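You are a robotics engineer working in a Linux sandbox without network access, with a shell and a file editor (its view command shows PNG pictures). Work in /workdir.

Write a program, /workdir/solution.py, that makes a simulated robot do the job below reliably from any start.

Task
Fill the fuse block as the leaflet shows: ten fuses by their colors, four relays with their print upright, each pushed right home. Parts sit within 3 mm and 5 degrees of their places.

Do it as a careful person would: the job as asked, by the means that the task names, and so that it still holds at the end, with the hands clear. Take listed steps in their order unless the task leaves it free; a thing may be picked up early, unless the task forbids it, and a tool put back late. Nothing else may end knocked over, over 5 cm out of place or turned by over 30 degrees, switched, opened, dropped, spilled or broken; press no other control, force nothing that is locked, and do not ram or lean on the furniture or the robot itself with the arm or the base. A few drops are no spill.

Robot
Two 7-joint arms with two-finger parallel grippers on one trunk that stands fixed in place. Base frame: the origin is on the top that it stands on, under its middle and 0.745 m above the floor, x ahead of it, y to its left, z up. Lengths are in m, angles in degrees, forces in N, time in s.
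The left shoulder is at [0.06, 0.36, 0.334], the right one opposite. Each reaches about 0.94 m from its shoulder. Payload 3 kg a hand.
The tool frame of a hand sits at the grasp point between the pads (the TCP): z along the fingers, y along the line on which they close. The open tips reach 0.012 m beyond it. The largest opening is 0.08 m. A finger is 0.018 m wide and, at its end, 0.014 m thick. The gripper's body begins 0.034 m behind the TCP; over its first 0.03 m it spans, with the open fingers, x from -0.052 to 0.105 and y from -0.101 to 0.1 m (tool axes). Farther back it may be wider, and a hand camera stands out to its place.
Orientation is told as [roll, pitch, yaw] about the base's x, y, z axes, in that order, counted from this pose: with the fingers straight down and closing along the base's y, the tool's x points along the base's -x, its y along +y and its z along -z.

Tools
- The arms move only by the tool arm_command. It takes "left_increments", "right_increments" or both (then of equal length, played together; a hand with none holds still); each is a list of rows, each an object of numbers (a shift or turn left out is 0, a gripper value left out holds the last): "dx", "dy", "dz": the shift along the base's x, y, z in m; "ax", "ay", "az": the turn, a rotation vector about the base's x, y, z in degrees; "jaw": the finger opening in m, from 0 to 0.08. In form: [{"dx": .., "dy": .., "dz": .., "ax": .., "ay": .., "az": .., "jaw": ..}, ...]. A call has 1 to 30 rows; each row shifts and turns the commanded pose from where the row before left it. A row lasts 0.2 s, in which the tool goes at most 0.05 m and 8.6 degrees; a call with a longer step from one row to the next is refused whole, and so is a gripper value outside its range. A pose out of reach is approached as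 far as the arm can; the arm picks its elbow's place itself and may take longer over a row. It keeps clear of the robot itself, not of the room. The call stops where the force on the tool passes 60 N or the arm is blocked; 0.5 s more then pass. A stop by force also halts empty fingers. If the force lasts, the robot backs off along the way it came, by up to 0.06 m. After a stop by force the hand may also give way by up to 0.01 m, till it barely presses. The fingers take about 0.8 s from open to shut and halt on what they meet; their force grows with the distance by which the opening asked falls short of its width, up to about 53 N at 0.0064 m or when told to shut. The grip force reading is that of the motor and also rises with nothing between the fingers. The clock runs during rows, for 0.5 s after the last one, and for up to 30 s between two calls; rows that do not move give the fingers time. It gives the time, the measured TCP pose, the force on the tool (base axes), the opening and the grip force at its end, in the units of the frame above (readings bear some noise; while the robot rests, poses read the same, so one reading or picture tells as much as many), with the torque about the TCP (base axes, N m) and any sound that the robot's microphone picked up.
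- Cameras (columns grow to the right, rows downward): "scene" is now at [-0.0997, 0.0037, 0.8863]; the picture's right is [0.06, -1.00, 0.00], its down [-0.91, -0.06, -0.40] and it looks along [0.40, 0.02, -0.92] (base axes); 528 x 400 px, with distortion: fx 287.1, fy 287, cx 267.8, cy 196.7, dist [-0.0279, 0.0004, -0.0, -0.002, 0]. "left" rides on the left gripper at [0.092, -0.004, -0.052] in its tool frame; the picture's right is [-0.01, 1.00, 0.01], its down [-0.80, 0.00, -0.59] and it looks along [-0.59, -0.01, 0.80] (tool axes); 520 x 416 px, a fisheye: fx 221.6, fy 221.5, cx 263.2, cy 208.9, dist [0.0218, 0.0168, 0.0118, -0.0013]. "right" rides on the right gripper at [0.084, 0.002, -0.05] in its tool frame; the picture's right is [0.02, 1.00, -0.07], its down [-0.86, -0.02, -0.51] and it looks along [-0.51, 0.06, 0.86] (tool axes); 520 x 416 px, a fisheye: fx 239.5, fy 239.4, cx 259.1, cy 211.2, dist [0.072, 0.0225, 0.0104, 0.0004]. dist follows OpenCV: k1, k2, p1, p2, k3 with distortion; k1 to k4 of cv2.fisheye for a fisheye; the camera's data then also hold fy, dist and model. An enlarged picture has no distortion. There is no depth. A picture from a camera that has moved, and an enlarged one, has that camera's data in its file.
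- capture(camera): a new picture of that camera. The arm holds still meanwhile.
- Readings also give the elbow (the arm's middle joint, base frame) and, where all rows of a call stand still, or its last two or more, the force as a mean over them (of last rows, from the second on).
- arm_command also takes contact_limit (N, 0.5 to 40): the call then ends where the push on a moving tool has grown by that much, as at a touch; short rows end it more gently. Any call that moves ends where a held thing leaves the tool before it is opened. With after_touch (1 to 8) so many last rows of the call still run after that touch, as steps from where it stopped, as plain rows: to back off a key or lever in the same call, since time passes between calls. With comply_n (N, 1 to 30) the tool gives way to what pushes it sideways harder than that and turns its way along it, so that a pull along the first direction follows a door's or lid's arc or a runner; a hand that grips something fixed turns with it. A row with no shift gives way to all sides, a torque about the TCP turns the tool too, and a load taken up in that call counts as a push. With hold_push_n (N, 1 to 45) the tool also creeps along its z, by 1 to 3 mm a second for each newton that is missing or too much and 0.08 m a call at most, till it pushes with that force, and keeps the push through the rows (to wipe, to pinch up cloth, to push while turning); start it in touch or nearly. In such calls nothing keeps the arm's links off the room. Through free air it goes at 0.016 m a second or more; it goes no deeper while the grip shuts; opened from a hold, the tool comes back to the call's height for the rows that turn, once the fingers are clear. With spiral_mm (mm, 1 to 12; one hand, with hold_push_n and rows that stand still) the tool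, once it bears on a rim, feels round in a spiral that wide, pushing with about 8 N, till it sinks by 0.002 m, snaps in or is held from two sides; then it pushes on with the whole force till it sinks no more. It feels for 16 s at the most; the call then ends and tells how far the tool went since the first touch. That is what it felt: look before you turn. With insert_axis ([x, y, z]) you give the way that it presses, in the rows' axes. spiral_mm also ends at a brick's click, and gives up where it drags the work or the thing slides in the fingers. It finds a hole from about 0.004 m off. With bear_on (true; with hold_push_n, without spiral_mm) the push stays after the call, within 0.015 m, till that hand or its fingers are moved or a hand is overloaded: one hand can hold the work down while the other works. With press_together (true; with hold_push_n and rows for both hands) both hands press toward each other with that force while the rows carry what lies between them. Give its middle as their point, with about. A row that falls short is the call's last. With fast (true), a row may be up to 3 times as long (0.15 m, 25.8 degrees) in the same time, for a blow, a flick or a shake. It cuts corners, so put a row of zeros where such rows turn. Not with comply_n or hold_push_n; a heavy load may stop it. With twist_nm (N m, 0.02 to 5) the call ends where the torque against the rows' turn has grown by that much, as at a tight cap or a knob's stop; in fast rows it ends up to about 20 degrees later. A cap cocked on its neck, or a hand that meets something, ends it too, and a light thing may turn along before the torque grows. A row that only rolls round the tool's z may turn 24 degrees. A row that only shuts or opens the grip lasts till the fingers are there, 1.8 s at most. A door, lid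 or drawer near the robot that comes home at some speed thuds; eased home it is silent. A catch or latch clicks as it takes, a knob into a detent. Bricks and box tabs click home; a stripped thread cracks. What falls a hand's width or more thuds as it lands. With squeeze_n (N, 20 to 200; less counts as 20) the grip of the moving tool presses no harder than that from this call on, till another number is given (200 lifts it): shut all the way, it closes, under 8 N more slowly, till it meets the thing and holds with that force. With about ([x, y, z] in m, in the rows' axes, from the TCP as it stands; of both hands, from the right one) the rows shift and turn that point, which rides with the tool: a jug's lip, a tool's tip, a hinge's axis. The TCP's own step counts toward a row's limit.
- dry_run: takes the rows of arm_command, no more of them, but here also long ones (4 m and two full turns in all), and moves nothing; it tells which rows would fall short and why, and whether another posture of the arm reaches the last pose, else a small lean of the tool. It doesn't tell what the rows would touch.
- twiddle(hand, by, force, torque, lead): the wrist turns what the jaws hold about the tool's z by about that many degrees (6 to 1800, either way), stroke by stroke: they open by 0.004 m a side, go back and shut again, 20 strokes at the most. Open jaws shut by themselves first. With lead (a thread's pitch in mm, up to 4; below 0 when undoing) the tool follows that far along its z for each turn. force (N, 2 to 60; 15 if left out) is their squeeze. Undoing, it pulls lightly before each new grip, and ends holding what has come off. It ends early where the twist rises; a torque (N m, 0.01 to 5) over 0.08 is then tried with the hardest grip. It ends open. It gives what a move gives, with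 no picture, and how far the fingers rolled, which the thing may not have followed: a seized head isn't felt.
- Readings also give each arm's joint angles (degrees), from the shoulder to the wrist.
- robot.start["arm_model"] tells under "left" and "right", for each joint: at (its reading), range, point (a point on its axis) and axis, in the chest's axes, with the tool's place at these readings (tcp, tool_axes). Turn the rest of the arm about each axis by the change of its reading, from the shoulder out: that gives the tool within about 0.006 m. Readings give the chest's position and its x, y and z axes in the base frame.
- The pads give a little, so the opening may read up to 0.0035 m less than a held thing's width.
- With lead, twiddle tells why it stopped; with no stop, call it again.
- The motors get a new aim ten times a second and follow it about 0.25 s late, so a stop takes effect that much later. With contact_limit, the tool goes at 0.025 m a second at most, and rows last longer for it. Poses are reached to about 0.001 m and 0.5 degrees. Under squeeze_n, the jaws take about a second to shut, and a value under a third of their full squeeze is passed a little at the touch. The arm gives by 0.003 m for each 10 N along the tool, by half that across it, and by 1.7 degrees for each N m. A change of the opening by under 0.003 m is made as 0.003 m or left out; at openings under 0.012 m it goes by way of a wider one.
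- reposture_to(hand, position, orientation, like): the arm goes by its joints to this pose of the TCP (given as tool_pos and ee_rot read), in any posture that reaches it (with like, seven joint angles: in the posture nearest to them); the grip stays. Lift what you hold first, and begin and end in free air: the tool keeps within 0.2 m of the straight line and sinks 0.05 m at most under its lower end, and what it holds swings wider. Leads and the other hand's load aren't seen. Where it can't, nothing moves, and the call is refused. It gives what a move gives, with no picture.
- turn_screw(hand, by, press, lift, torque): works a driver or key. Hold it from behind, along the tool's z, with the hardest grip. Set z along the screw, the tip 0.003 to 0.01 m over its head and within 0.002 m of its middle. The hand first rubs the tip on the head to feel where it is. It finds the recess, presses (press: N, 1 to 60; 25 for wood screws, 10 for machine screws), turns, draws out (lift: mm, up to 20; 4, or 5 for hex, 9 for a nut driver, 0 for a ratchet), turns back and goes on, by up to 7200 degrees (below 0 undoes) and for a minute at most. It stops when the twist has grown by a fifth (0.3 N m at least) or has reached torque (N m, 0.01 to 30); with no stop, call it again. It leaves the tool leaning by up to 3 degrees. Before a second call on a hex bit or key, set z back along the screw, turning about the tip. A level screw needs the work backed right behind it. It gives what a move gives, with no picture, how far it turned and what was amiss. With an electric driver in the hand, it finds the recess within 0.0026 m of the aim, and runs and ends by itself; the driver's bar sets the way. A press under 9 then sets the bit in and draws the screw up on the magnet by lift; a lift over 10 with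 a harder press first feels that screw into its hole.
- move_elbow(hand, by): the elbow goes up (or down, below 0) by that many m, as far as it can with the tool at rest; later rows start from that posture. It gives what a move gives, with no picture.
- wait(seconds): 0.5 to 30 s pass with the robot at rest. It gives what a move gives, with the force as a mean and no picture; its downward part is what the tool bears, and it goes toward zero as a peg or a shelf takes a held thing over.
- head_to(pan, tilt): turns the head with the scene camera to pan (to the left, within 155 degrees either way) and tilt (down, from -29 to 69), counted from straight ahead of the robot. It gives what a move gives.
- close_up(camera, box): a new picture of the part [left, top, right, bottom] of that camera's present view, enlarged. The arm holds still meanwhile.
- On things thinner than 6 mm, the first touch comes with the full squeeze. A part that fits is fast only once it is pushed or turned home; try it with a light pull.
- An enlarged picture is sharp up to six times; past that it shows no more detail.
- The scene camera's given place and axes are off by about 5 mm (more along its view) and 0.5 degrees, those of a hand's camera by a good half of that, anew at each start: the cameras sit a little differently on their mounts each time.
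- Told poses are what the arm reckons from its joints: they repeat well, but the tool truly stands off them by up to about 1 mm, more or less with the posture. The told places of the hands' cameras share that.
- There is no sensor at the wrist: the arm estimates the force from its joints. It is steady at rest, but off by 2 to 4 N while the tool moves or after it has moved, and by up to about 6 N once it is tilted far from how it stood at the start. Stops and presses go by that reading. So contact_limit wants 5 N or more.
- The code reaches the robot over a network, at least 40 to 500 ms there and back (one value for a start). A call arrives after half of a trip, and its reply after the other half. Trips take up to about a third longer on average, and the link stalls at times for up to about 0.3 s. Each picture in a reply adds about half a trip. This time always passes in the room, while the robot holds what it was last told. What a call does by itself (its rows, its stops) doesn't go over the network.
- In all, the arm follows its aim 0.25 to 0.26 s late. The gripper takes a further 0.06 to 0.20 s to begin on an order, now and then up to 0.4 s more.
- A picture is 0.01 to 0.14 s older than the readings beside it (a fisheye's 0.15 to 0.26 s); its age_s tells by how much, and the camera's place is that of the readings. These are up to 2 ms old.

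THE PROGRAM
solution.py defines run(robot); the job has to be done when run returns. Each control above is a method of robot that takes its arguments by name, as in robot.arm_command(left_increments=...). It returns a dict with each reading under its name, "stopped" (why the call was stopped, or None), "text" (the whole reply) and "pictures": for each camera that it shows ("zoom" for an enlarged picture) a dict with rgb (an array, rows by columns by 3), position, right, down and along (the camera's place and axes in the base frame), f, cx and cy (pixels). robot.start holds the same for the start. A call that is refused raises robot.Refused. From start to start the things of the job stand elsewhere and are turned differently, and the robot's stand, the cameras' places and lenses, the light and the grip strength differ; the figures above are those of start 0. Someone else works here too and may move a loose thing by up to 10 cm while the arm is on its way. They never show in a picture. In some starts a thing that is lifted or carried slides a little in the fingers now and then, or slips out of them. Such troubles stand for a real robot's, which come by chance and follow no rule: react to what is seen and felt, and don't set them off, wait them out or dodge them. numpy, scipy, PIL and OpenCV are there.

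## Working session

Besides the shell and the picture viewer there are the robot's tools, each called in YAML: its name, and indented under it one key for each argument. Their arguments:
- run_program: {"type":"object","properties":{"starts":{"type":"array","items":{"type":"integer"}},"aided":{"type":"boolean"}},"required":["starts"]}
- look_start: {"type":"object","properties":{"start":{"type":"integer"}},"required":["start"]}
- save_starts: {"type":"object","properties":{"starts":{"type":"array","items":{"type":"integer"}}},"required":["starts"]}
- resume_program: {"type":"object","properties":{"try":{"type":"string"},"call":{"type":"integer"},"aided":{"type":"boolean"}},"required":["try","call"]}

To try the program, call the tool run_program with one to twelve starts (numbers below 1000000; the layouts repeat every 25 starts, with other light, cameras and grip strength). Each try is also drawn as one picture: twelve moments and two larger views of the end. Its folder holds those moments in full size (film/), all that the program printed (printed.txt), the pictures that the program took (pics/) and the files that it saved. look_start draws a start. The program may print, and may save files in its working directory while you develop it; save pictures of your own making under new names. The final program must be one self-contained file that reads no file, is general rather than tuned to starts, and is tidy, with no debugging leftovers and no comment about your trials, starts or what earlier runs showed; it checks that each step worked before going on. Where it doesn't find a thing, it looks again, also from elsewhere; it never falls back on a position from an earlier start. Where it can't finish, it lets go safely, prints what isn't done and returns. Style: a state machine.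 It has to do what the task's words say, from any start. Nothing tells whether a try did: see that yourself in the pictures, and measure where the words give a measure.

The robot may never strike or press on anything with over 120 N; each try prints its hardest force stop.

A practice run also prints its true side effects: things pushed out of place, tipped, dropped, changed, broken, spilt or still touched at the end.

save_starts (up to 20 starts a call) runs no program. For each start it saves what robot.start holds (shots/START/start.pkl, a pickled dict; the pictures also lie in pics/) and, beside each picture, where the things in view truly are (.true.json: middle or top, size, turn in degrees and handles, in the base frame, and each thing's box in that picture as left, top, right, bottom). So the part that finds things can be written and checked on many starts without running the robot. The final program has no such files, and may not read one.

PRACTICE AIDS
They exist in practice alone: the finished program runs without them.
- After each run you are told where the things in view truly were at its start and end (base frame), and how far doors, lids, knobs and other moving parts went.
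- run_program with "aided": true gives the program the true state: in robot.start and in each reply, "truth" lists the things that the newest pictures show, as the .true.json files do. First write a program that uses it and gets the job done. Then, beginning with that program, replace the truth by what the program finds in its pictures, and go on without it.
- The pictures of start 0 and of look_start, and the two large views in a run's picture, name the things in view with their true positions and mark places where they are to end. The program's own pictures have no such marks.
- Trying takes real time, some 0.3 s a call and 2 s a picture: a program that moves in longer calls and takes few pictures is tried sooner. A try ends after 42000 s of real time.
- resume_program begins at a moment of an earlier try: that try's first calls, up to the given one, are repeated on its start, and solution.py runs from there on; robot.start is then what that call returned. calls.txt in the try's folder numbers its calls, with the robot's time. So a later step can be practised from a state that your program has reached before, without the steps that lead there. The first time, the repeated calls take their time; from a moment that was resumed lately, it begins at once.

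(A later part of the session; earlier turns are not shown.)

```bash
cd /workdir; sed -n 1900,2277p solution.py
```

```text
        rig.obstacles, rig.floor = TRUNK + [wall(0.56 * EX), Box(Pose([0.85, 0, 0.14]), np.array([0.37, 1.5, 0.16]))], 0.2
        for hand in HANDS:
            rig.park(OTHER[hand])
            rig.travel(hand, Pose([0.4, SIDE[hand] * (0.2, 0.3, 0.12)[self.looks % 3], 0.42], hand_axes(0, -25)))
            pictures.append(rig.capture(hand))
        self.sheets = sorted(spot_sheets(pictures, -0.005), key=lambda sheet: sheet.pose.p[1])
        if len(self.sheets) < (2 if self.looks < 2 else 1):
            raise Trouble("the leaflets weren't found")
        corners = np.vstack([sheet.part(0, 0, 1, 1) for sheet in self.sheets])
        walls = [wall(corners, yaw) for yaw in (-8, 0, 8)]
        rig.obstacles, rig.floor = TRUNK + [sheet.box for sheet in self.sheets] + walls, TRAVEL_HEIGHT
        self.looks = 0
        return State.FIND_BLOCK

    def find_block(self):
        """Find the block, and calibrate both cameras on its slots."""
        rig, sightings = self.rig, []
        places = [sheet.pose.p[1] + shift for sheet in self.sheets for shift in (-0.05, -0.2, 0.1)]
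        eye = np.array([0.38, places[self.looks % len(places)], 0.45])
        rig.park("left")
        rig.view("right", eye, eye - UP, 0)
        block = spot_block(rig.capture("right"))
        picture = rig.zoom("right", block.at(BLOCK_MIDDLE * [1, 1, 0] + grid((-0.19, 0.19), (-0.13, 0.13), [0])))
        block, slots, _ = match_slots(picture, block, 0.07)
        if len(slots) < 10:
            raise Trouble("the block wasn't found")
        for hand in ("right", "left"):
            rig.park(OTHER[hand])
            centre, whites = block.at(SLOT_MIDDLES.mean(0)), []
            for azimuth, tilt, yaw, distance in ((90, 40, 0, 0.2), (-90, 40, 0, 0.2), (0, 0, 0, 0.42),
                                                 (180, 25, 90, 0.2), (180, 15, 160, 0.25)):
                with suppress(NoWay):
                    rig.view(hand, orbit(centre, azimuth, tilt, distance), centre, -SIDE[hand] * yaw)
                    picture = rig.zoom(hand, block.at(SLOT_MIDDLES * 1.15))
                    _, slots, pixels = match_slots(picture, block)
                    if len(slots) >= 20:
                        sightings.append((picture, slots, pixels))
                        whites.append(white_of_print(picture, block))
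            if len(whites) < 2:
                raise Trouble(f"the {hand} camera doesn't make out the block's slots")
            rig.mount[hand].white = np.mean(whites, 0)
            block, misfit = calibrate(sightings, block, list(rig.mount.values()))
            if misfit > MM:
                raise Trouble("the views of the block don't agree")
        # Furniture may stand beside the table, so the arms don't swing far out either.
        rig.obstacles += [wall(np.array([block.pose.p + 0.75 * side * EY, 0.82 * side * EY]), 90 * side) for side in (1, -1)]
        self.scene = Scene(block, self.sheets)
        self.eyes, self.planner, self.looks = Eyes(rig, self.scene), Planner(rig, self.scene), 0
        return State.READ_LEAFLET

    def read_leaflet(self):
        rig = self.rig
        sheets = sorted(self.sheets, key=lambda sheet: abs(sheet.pose.p[1] - self.scene.block.pose.p[1]))
        sheet = sheets[self.looks // 3 % len(sheets)]
        hand = "right" if sheet.pose.p[1] < 0 else "left"
        eye = sheet.part(0, 0, 1, 1).mean(0) + 0.36 * unit(sheet.pose.R @ [(0, 0.3, -0.3)[self.looks % 3], 0, 1] + 0.3 * UP)
        rig.park(OTHER[hand])
        rig.view(hand, eye, sheet.part(0, 0, 1, 0.4).mean(0), heading(sheet.pose.R[:, 0]) + 90)
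        seats = read_plan(rig.zoom(hand, sheet.part(*PLAN_PANEL)), sheet)
        self.scene.seats, self.looks = read_steps(rig.zoom(hand, sheet.part(0, 0, 1.05, 1)), sheet, seats), 0
        return State.SURVEY

    def survey(self):
        self.eyes.survey(self.looks)
        self.looks += 1
        if not self.scene.complete(surely=self.looks < 2) and self.looks < MOST_LOOKS:
            return State.SURVEY
        self.looks = 0
        return State.CHOOSE

    def choose(self):
        """Take the next seat in the leaflet's order and plan for its part. Parts that the block would shut in are moved first."""
        scene, matches = self.scene, self.scene.matches()
        seats = [seat for seat in scene.seats if seat in matches and seat.tries < MOST_TRIES]
        if not seats:
            return State.INSPECT
        later = [] if any(seat.filled for seat in scene.seats) else seats[1:]
        early = next((seat for seat in later if seat.tries < 5 and self.planner.cramped(matches[seat])), None)
        self.seat = early or seats[0]
        self.seat.tries += 1
        self.part, self.plan = self.planner.fetch(matches[self.seat], None if early else self.seat)
        if not self.plan:
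            self.seat.tries += 2
            scene.remove(self.part)
            raise Trouble(f"there is no way to get the part for {self.seat}")
        return State.PICK if self.plan.grip else State.DRAG

    def go_above(self, plan):
        self.planner.failed.append(plan)
        self.rig.park(OTHER[plan.hand])
        self.rig.approach(plan.hand, plan.route(), plan.posture)
        self.rig.move(plan.hand, above(plan.tool), jaw=None if self.holder else plan.opening)

    def go_to_part(self):
        """Go above the chosen part and look at it. Returns the plan's tool pose, corrected, or None if the part isn't there."""
        planned = self.part.pose
        self.go_above(self.plan)
        if self.eyes.confirm(self.plan.hand, self.part):
            return self.part.pose @ planned.inverse() @ self.plan.tool
        return None

    def lower(self, hand, tool, careful=0.045):
        """Go straight down, the last part by feel. Returns how far short of the pose the hand stopped."""
        rig = self.rig
        if rig.pose(hand).p[2] > tool.p[2] + careful:
            rig.move(hand, tool.shifted(careful * UP), 0.02)
        arrived = rig.slide(hand, tool, 2 * MM, contact_limit=9)
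        if not (arrived or rig.now["stopped"] or rig.now[hand + "_ft_force"][2] > 5):
            raise NoWay(f"the {hand} hand can't get down there")
        return rig.pose(hand).p[2] - tool.p[2]

    def rise(self, hand):
        """Go up to travelling height, as far as the arm allows. An arm that is too near itself for that unfolds a little."""
        rig = self.rig
        for _ in range(3):
            target = above(rig.aim[hand])
            if rig.aim[hand].gap(target)[0] < MM or rig.slide(hand, target, 0.015):
                break
            outward = unit((rig.aim[hand].p - rig.chain[hand].point[0]) * [1, 1, 0])
            rig.slide(hand, rig.aim[hand].shifted(0.012 * (outward + UP)), 6 * MM)
        if rig.aim[hand].gap(entry(hand, rig.aim[hand]))[0] > MM:
            rig.slide(hand, entry(hand, rig.aim[hand]))

    def holds(self, hand, grip):
        return abs(self.rig.opening(hand) + MM - grip_width(self.part.shape, grip)) < 3.5 * MM

    def let_go(self, hand, opening):
        """Open the fingers, dip them so that the table strips off a part that clings, lift them and feel that they are empty.

        If they aren't, they dip at a slant where there is room for that, which twists the part off its pad."""
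        rig, low = self.rig, self.rig.aim[hand]
        for slant in (0, 12, -12, 12, -12, 20, -20, 20, -20):
            rig.jaw(hand, opening)
            self.holder = None
            slanted = low @ Pose(R=turn(EY, slant))
            if slant and self.scene.room([slanted], opening, self.part)[0] > MM:
                rig.slide(hand, slanted.shifted(8 * MM * UP), MM)
            rig.slide(hand, Pose(low.p - 6 * MM * UP, rig.aim[hand].R), MM, contact_limit=6)
            rig.move(hand, low.shifted(0.05 * UP), 0.015)
            rig.jaw(hand, 0, GENTLY)
            if rig.opening(hand) < 3 * MM:
                return
            self.lower(hand, low)
        raise Trouble(f"the {self.part.shape.name} clings to the fingers")

    def look_again(self, hand, pose):
        """Take the hand away, and see how the part lies that should be at pose now."""
        self.scene.remove(self.part)
        self.rise(hand)
        part = self.eyes.study(self.part.shape, pose)
        self.scene.add(part)
        return State.CHOOSE if part and self.scene.sure(part) and self.scene.complete() else State.SURVEY

    def missed(self):
        """The chosen part wasn't where it had been seen."""
        self.scene.misses.append(self.part.pose.p)
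        return self.look_again(self.plan.hand, self.part.pose)

    def bumped(self):
        """The fingers came down on something. The other hand, or the hand turned round, would fare no better."""
        self.planner.failed += [replace(self.plan, hand=hand, tool=self.plan.tool @ Pose(R=turn(UP, half)))
                                for hand in HANDS for half in (0, 180)]
        return self.look_again(self.plan.hand, self.part.pose)

    def drag(self):
        """Draw a part along the table, out of a tight place."""
        rig, plan, hand = self.rig, self.plan, self.plan.hand
        tool, reach = self.go_to_part(), (0 if plan.job == "pinch" else 6 * MM)
        if not tool:
            return self.missed()
        if abs(self.lower(hand, tool.shifted(-reach * UP)) - reach) > 4 * MM:
            return self.bumped()
        self.scene.remove(self.part)
        if plan.job == "pinch":
            rig.jaw(hand, 0, GENTLY)
            rig.creep(hand, plan.shift + 2 * MM * UP, contact_limit=15)
            self.let_go(hand, plan.opening)
        else:
            rig.creep(hand, plan.shift, hold_push_n=8, insert_axis=[0, 0, -1])
        return self.look_again(hand, plan.goal)

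    def pick(self):
        rig, hand, grip = self.rig, self.plan.hand, self.plan.grip
        tool = self.go_to_part()
        if not tool:
            return self.missed()
        if self.lower(hand, tool) > 2 * MM:
            return self.bumped()
        rig.jaw(hand, 0)
        if abs(grip.R[2, 1]) > 0.9:
            # Taken by its length, the part may have one pad between its pins.
            middle = np.clip(self.part.shape.half[2] - (rig.opening(hand) + MM) / 2, grip.p[2], 0)
            grip = Pose([*grip.p[:2], middle], grip.R)
        if not self.holds(hand, grip):
            self.let_go(hand, self.plan.opening)
            return self.missed()
        self.aim_seat = self.scene.seat_for(self.part)
        self.scene.remove(self.part)
        self.holder, self.grip, self.fumbles = hand, grip, 0
        self.rise(hand)
        self.look_at_grip()
        return self.onward()

    def onward(self):
        use = grip_use(self.part.shape, self.grip) if self.plan.job == "fit" else "move"
        return {"insert": State.INSERT, "give": State.HAND_OVER, "move": State.LAY}[use]

    def look_at_grip(self, hands=None):
        """See how the part sits in the fingers, and which way up its print is."""
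        part, tool = self.part, self.rig.pose(self.holder)
        if not self.holds(self.holder, self.grip):
            raise Trouble(f"the {part.shape.name} has left the fingers")
        middle = (tool @ self.grip.inverse()).backed(5 * MM).p
        pictures = [self.eyes.close_up(hand, middle, 0.045) for hand in hands or [self.holder]]
        self.grip = self.eyes.grip_seen(self.holder, part.shape, self.grip, pictures)
        if part.shape.name == "relay" and (upright := upright_print(pictures, part.shape, tool @ self.grip.inverse())):
            self.grip, part.print_read = upright.inverse() @ tool, True

    def lay(self):
        hand = self.holder
        plan = self.planner.laying(hand, self.grip, self.part, self.aim_seat)
        if not plan:
            raise Trouble(f"there is no place to lay the {self.part.shape.name}")
        self.go_above(plan)
        if self.lower(hand, plan.tool, 0.035) > 7 * MM:
            raise Trouble("something lies where the part was to go")
        self.let_go(hand, plan.opening)
        self.planner.failed.pop()
        if self.aim_seat:
            self.aim_seat.layings += 1
        return self.look_again(hand, plan.goal)

    def hand_over(self):
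        """The other hand takes the part by its top."""
        rig, shape, giver, taker = self.rig, self.part.shape, self.holder, OTHER[self.holder]
        giving, taking = self.planner.meeting(giver, shape, self.grip)
        rig.travel(giver, giving.tool, giving.posture)
        rig.travel(taker, taking.tool.backed(0.09), taking.posture)
        rig.move(taker, taking.tool.backed(0.035), jaw=0.045)
        self.look_at_grip(HANDS)
        if grip_use(shape, self.grip) != "give":
            raise Trouble(f"the {shape.name} has slid in the fingers")
        grip = taking_grip(shape, self.grip)
        tool = rig.pose(giver) @ self.grip.inverse() @ grip
        rig.move(taker, tool.backed(0.02), 0.01)
        rig.slide(taker, tool, 4 * MM, contact_limit=10)
        if rig.pose(taker).gap(tool)[0] > 3 * MM:
            raise Trouble("the hands met too soon")
        rig.jaw(taker, 0)
        if not self.holds(taker, grip):
            raise Trouble(f"the {taker} hand missed the {shape.name}")
        self.holder, self.grip = taker, grip
        rig.jaw(giver, 0.045)
        rig.move(giver, rig.aim[giver].backed(0.09))
        return State.INSERT

    def insert(self):
        """Feel the pins into their slots, and push the part in till it stands firm."""
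        rig, hand, part, seat = self.rig, self.holder, self.part, self.seat
        plan = self.planner.insertion(hand, self.grip, seat, part)
        if not plan or (part.shape.name == "relay" and not part.print_read):
            return State.LAY
        self.go_above(plan)
        pins, snaps = part.shape.pin_length, rig.snaps
        for spiral in (4, 3, 6):
            rig.move(hand, (plan.goal @ self.grip).shifted((pins + 0.03) * UP), 0.015)
            self.look_at_grip()
            if grip_use(part.shape, self.grip) != "insert":
                raise Trouble(f"the {part.shape.name} has slid in the fingers")
            tool = plan.goal @ self.grip
            if self.lower(hand, tool.shifted((pins + 2 * MM) * UP)) > 2 * MM:
                raise Trouble(f"something is in the way over {seat}")
            rig.slide(hand, tool, 2 * MM, contact_limit=6)
            rig.slide(hand, rig.aim[hand], hold_push_n=14, spiral_mm=spiral, insert_axis=[0, 0, -1])
            if rig.snaps > snaps or rig.pose(hand).p[2] - tool.p[2] < pins - 2.2 * MM:
                break
        else:
            raise Trouble(f"the {part.shape.name} won't go into its seat")
        if rig.snaps == snaps:
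            rig.push(hand, LIGHT_PUSH)
        if rig.snaps == snaps and rig.has_play(hand):
            print(f"INSERT: the pins aren't in their slots, so the {part.shape.name} is laid down and taken anew")
            self.rise(hand)
            self.look_at_grip()
            return State.LAY
        rig.jaw(hand, plan.opening)
        self.holder, seat.filled, seat.snapped, seat.presses = None, True, rig.snaps > snaps, 0
        self.planner.forget()
        self.rise(hand)
        return State.PRESS

    def press(self):
        """Feel with the shut fingertips that the part stands in its seat, and press it right home."""
        rig, seat = self.rig, self.seat
        seat.presses += 1
        plan = self.planner.pressing(seat)
        if not plan:
            raise Trouble(f"{seat} can't be reached")
        self.go_above(plan)
        snaps, beyond = rig.snaps, 7 * MM
        height = self.lower(plan.hand, plan.tool.shifted(-beyond * UP), 0.04) - beyond
        seat.snapped |= rig.snaps > snaps
        seat.filled = seat.snapped or -beyond / 2 < height < self.scene.shapes[seat.kind].pin_length - 2 * MM
        if seat.filled and not seat.snapped:
            if height > 1.5 * MM:
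                rig.work_in(plan.hand)
            if rig.snaps == snaps:
                rig.push(plan.hand, FIRM_PUSH)
            seat.snapped = rig.snaps > snaps
        if seat.snapped:
            # A part can snap while it still stands a little high or askew.
            rig.push(plan.hand, SEATING_PUSH)
        self.rise(plan.hand)
        self.planner.forget()
        if not seat.filled:
            raise Trouble(f"{seat} doesn't stand in its seat")
        return State.CHOOSE if seat.snapped else State.INSPECT

    def inspect(self):
        """Look whether each part that was put in is there and right home. One that stays jammed is to be taken anew."""
        scene, proud = self.scene, []
        for side in (-1, 1):
            seats = [seat for seat in scene.seats if seat.filled and SEATS[seat.kind][seat.number][0] * side > 0]
            pictures = self.eyes.views_of(scene.block.at([0.056 * side, 0.028, 0.03]), reach=0.09) if seats else []
            for seat in seats:
                height, may_press = self.eyes.standing_out(seat, pictures), seat.presses < MOST_PRESSES
                seat.home = height < 2.5 * MM
                seat.filled = height < scene.shapes[seat.kind].pin_length - 1.5 * MM and (seat.home or seat.snapped or may_press)
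                if not seat.filled:
                    raise Trouble(f"{seat} isn't in its seat")
                if may_press and not (seat.home and seat.snapped):
                    proud.append(seat)
        if proud:
            self.seat = proud[0]
            return State.PRESS
        return State.CHOOSE if any(seat.tries < MOST_TRIES for seat in scene.matches()) else State.FINISH

    def recover(self):
        """Get both hands up and apart. With a part in hand try once more, then lay it down; look for a part that is lost."""
        rig = self.rig
        if self.holder and not self.holds(self.holder, self.grip):
            self.holder = None
        for hand in sorted(HANDS, key=lambda hand: hand == self.holder):
            rig.aim[hand] = rig.pose(hand)
            if hand != self.holder and rig.now[hand + "_finger_force"] > 10:
                rig.jaw(hand, min(rig.opening(hand) + 8 * MM, 0.08))
            if hand != self.holder and rig.pose(hand).gap(rig.pose(OTHER[hand]))[0] < 0.1:
                rig.move(hand, rig.aim[hand].backed(0.07))
            self.rise(hand)
        if self.holder:
            self.fumbles += 1
            return self.onward() if self.fumbles < 2 else State.LAY
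        if self.seat and self.seat.filled and not (self.seat.snapped or self.seat.home) and self.seat.presses < MOST_PRESSES:
            return State.PRESS
        return State.CHOOSE if self.scene.complete(surely=True) else State.SURVEY

    def finish(self):
        """Let go, clear the hands and tell what isn't done."""
        rig = self.rig
        with suppress(Trouble):
            if self.holder:
                self.lower(self.holder, Pose([*rig.pose(self.holder).p[:2], 0], rig.pose(self.holder).R), 0.12)
                rig.jaw(self.holder, 0.05)
        for hand in HANDS:
            with suppress(Trouble):
                self.rise(hand)
                rig.park(hand)
        if not self.scene or not self.scene.seats:
            print("Not done: nothing was put in, as the block or its leaflet wasn't made out.")
        elif missing := [str(seat) for seat in self.scene.seats if not (seat.filled and seat.home)]:
            print("Not done:", "; ".join(missing))
        else:
            print("Done: all fuses and relays are right home.")
        return State.END


def run(robot):
    Job(robot).run()
```

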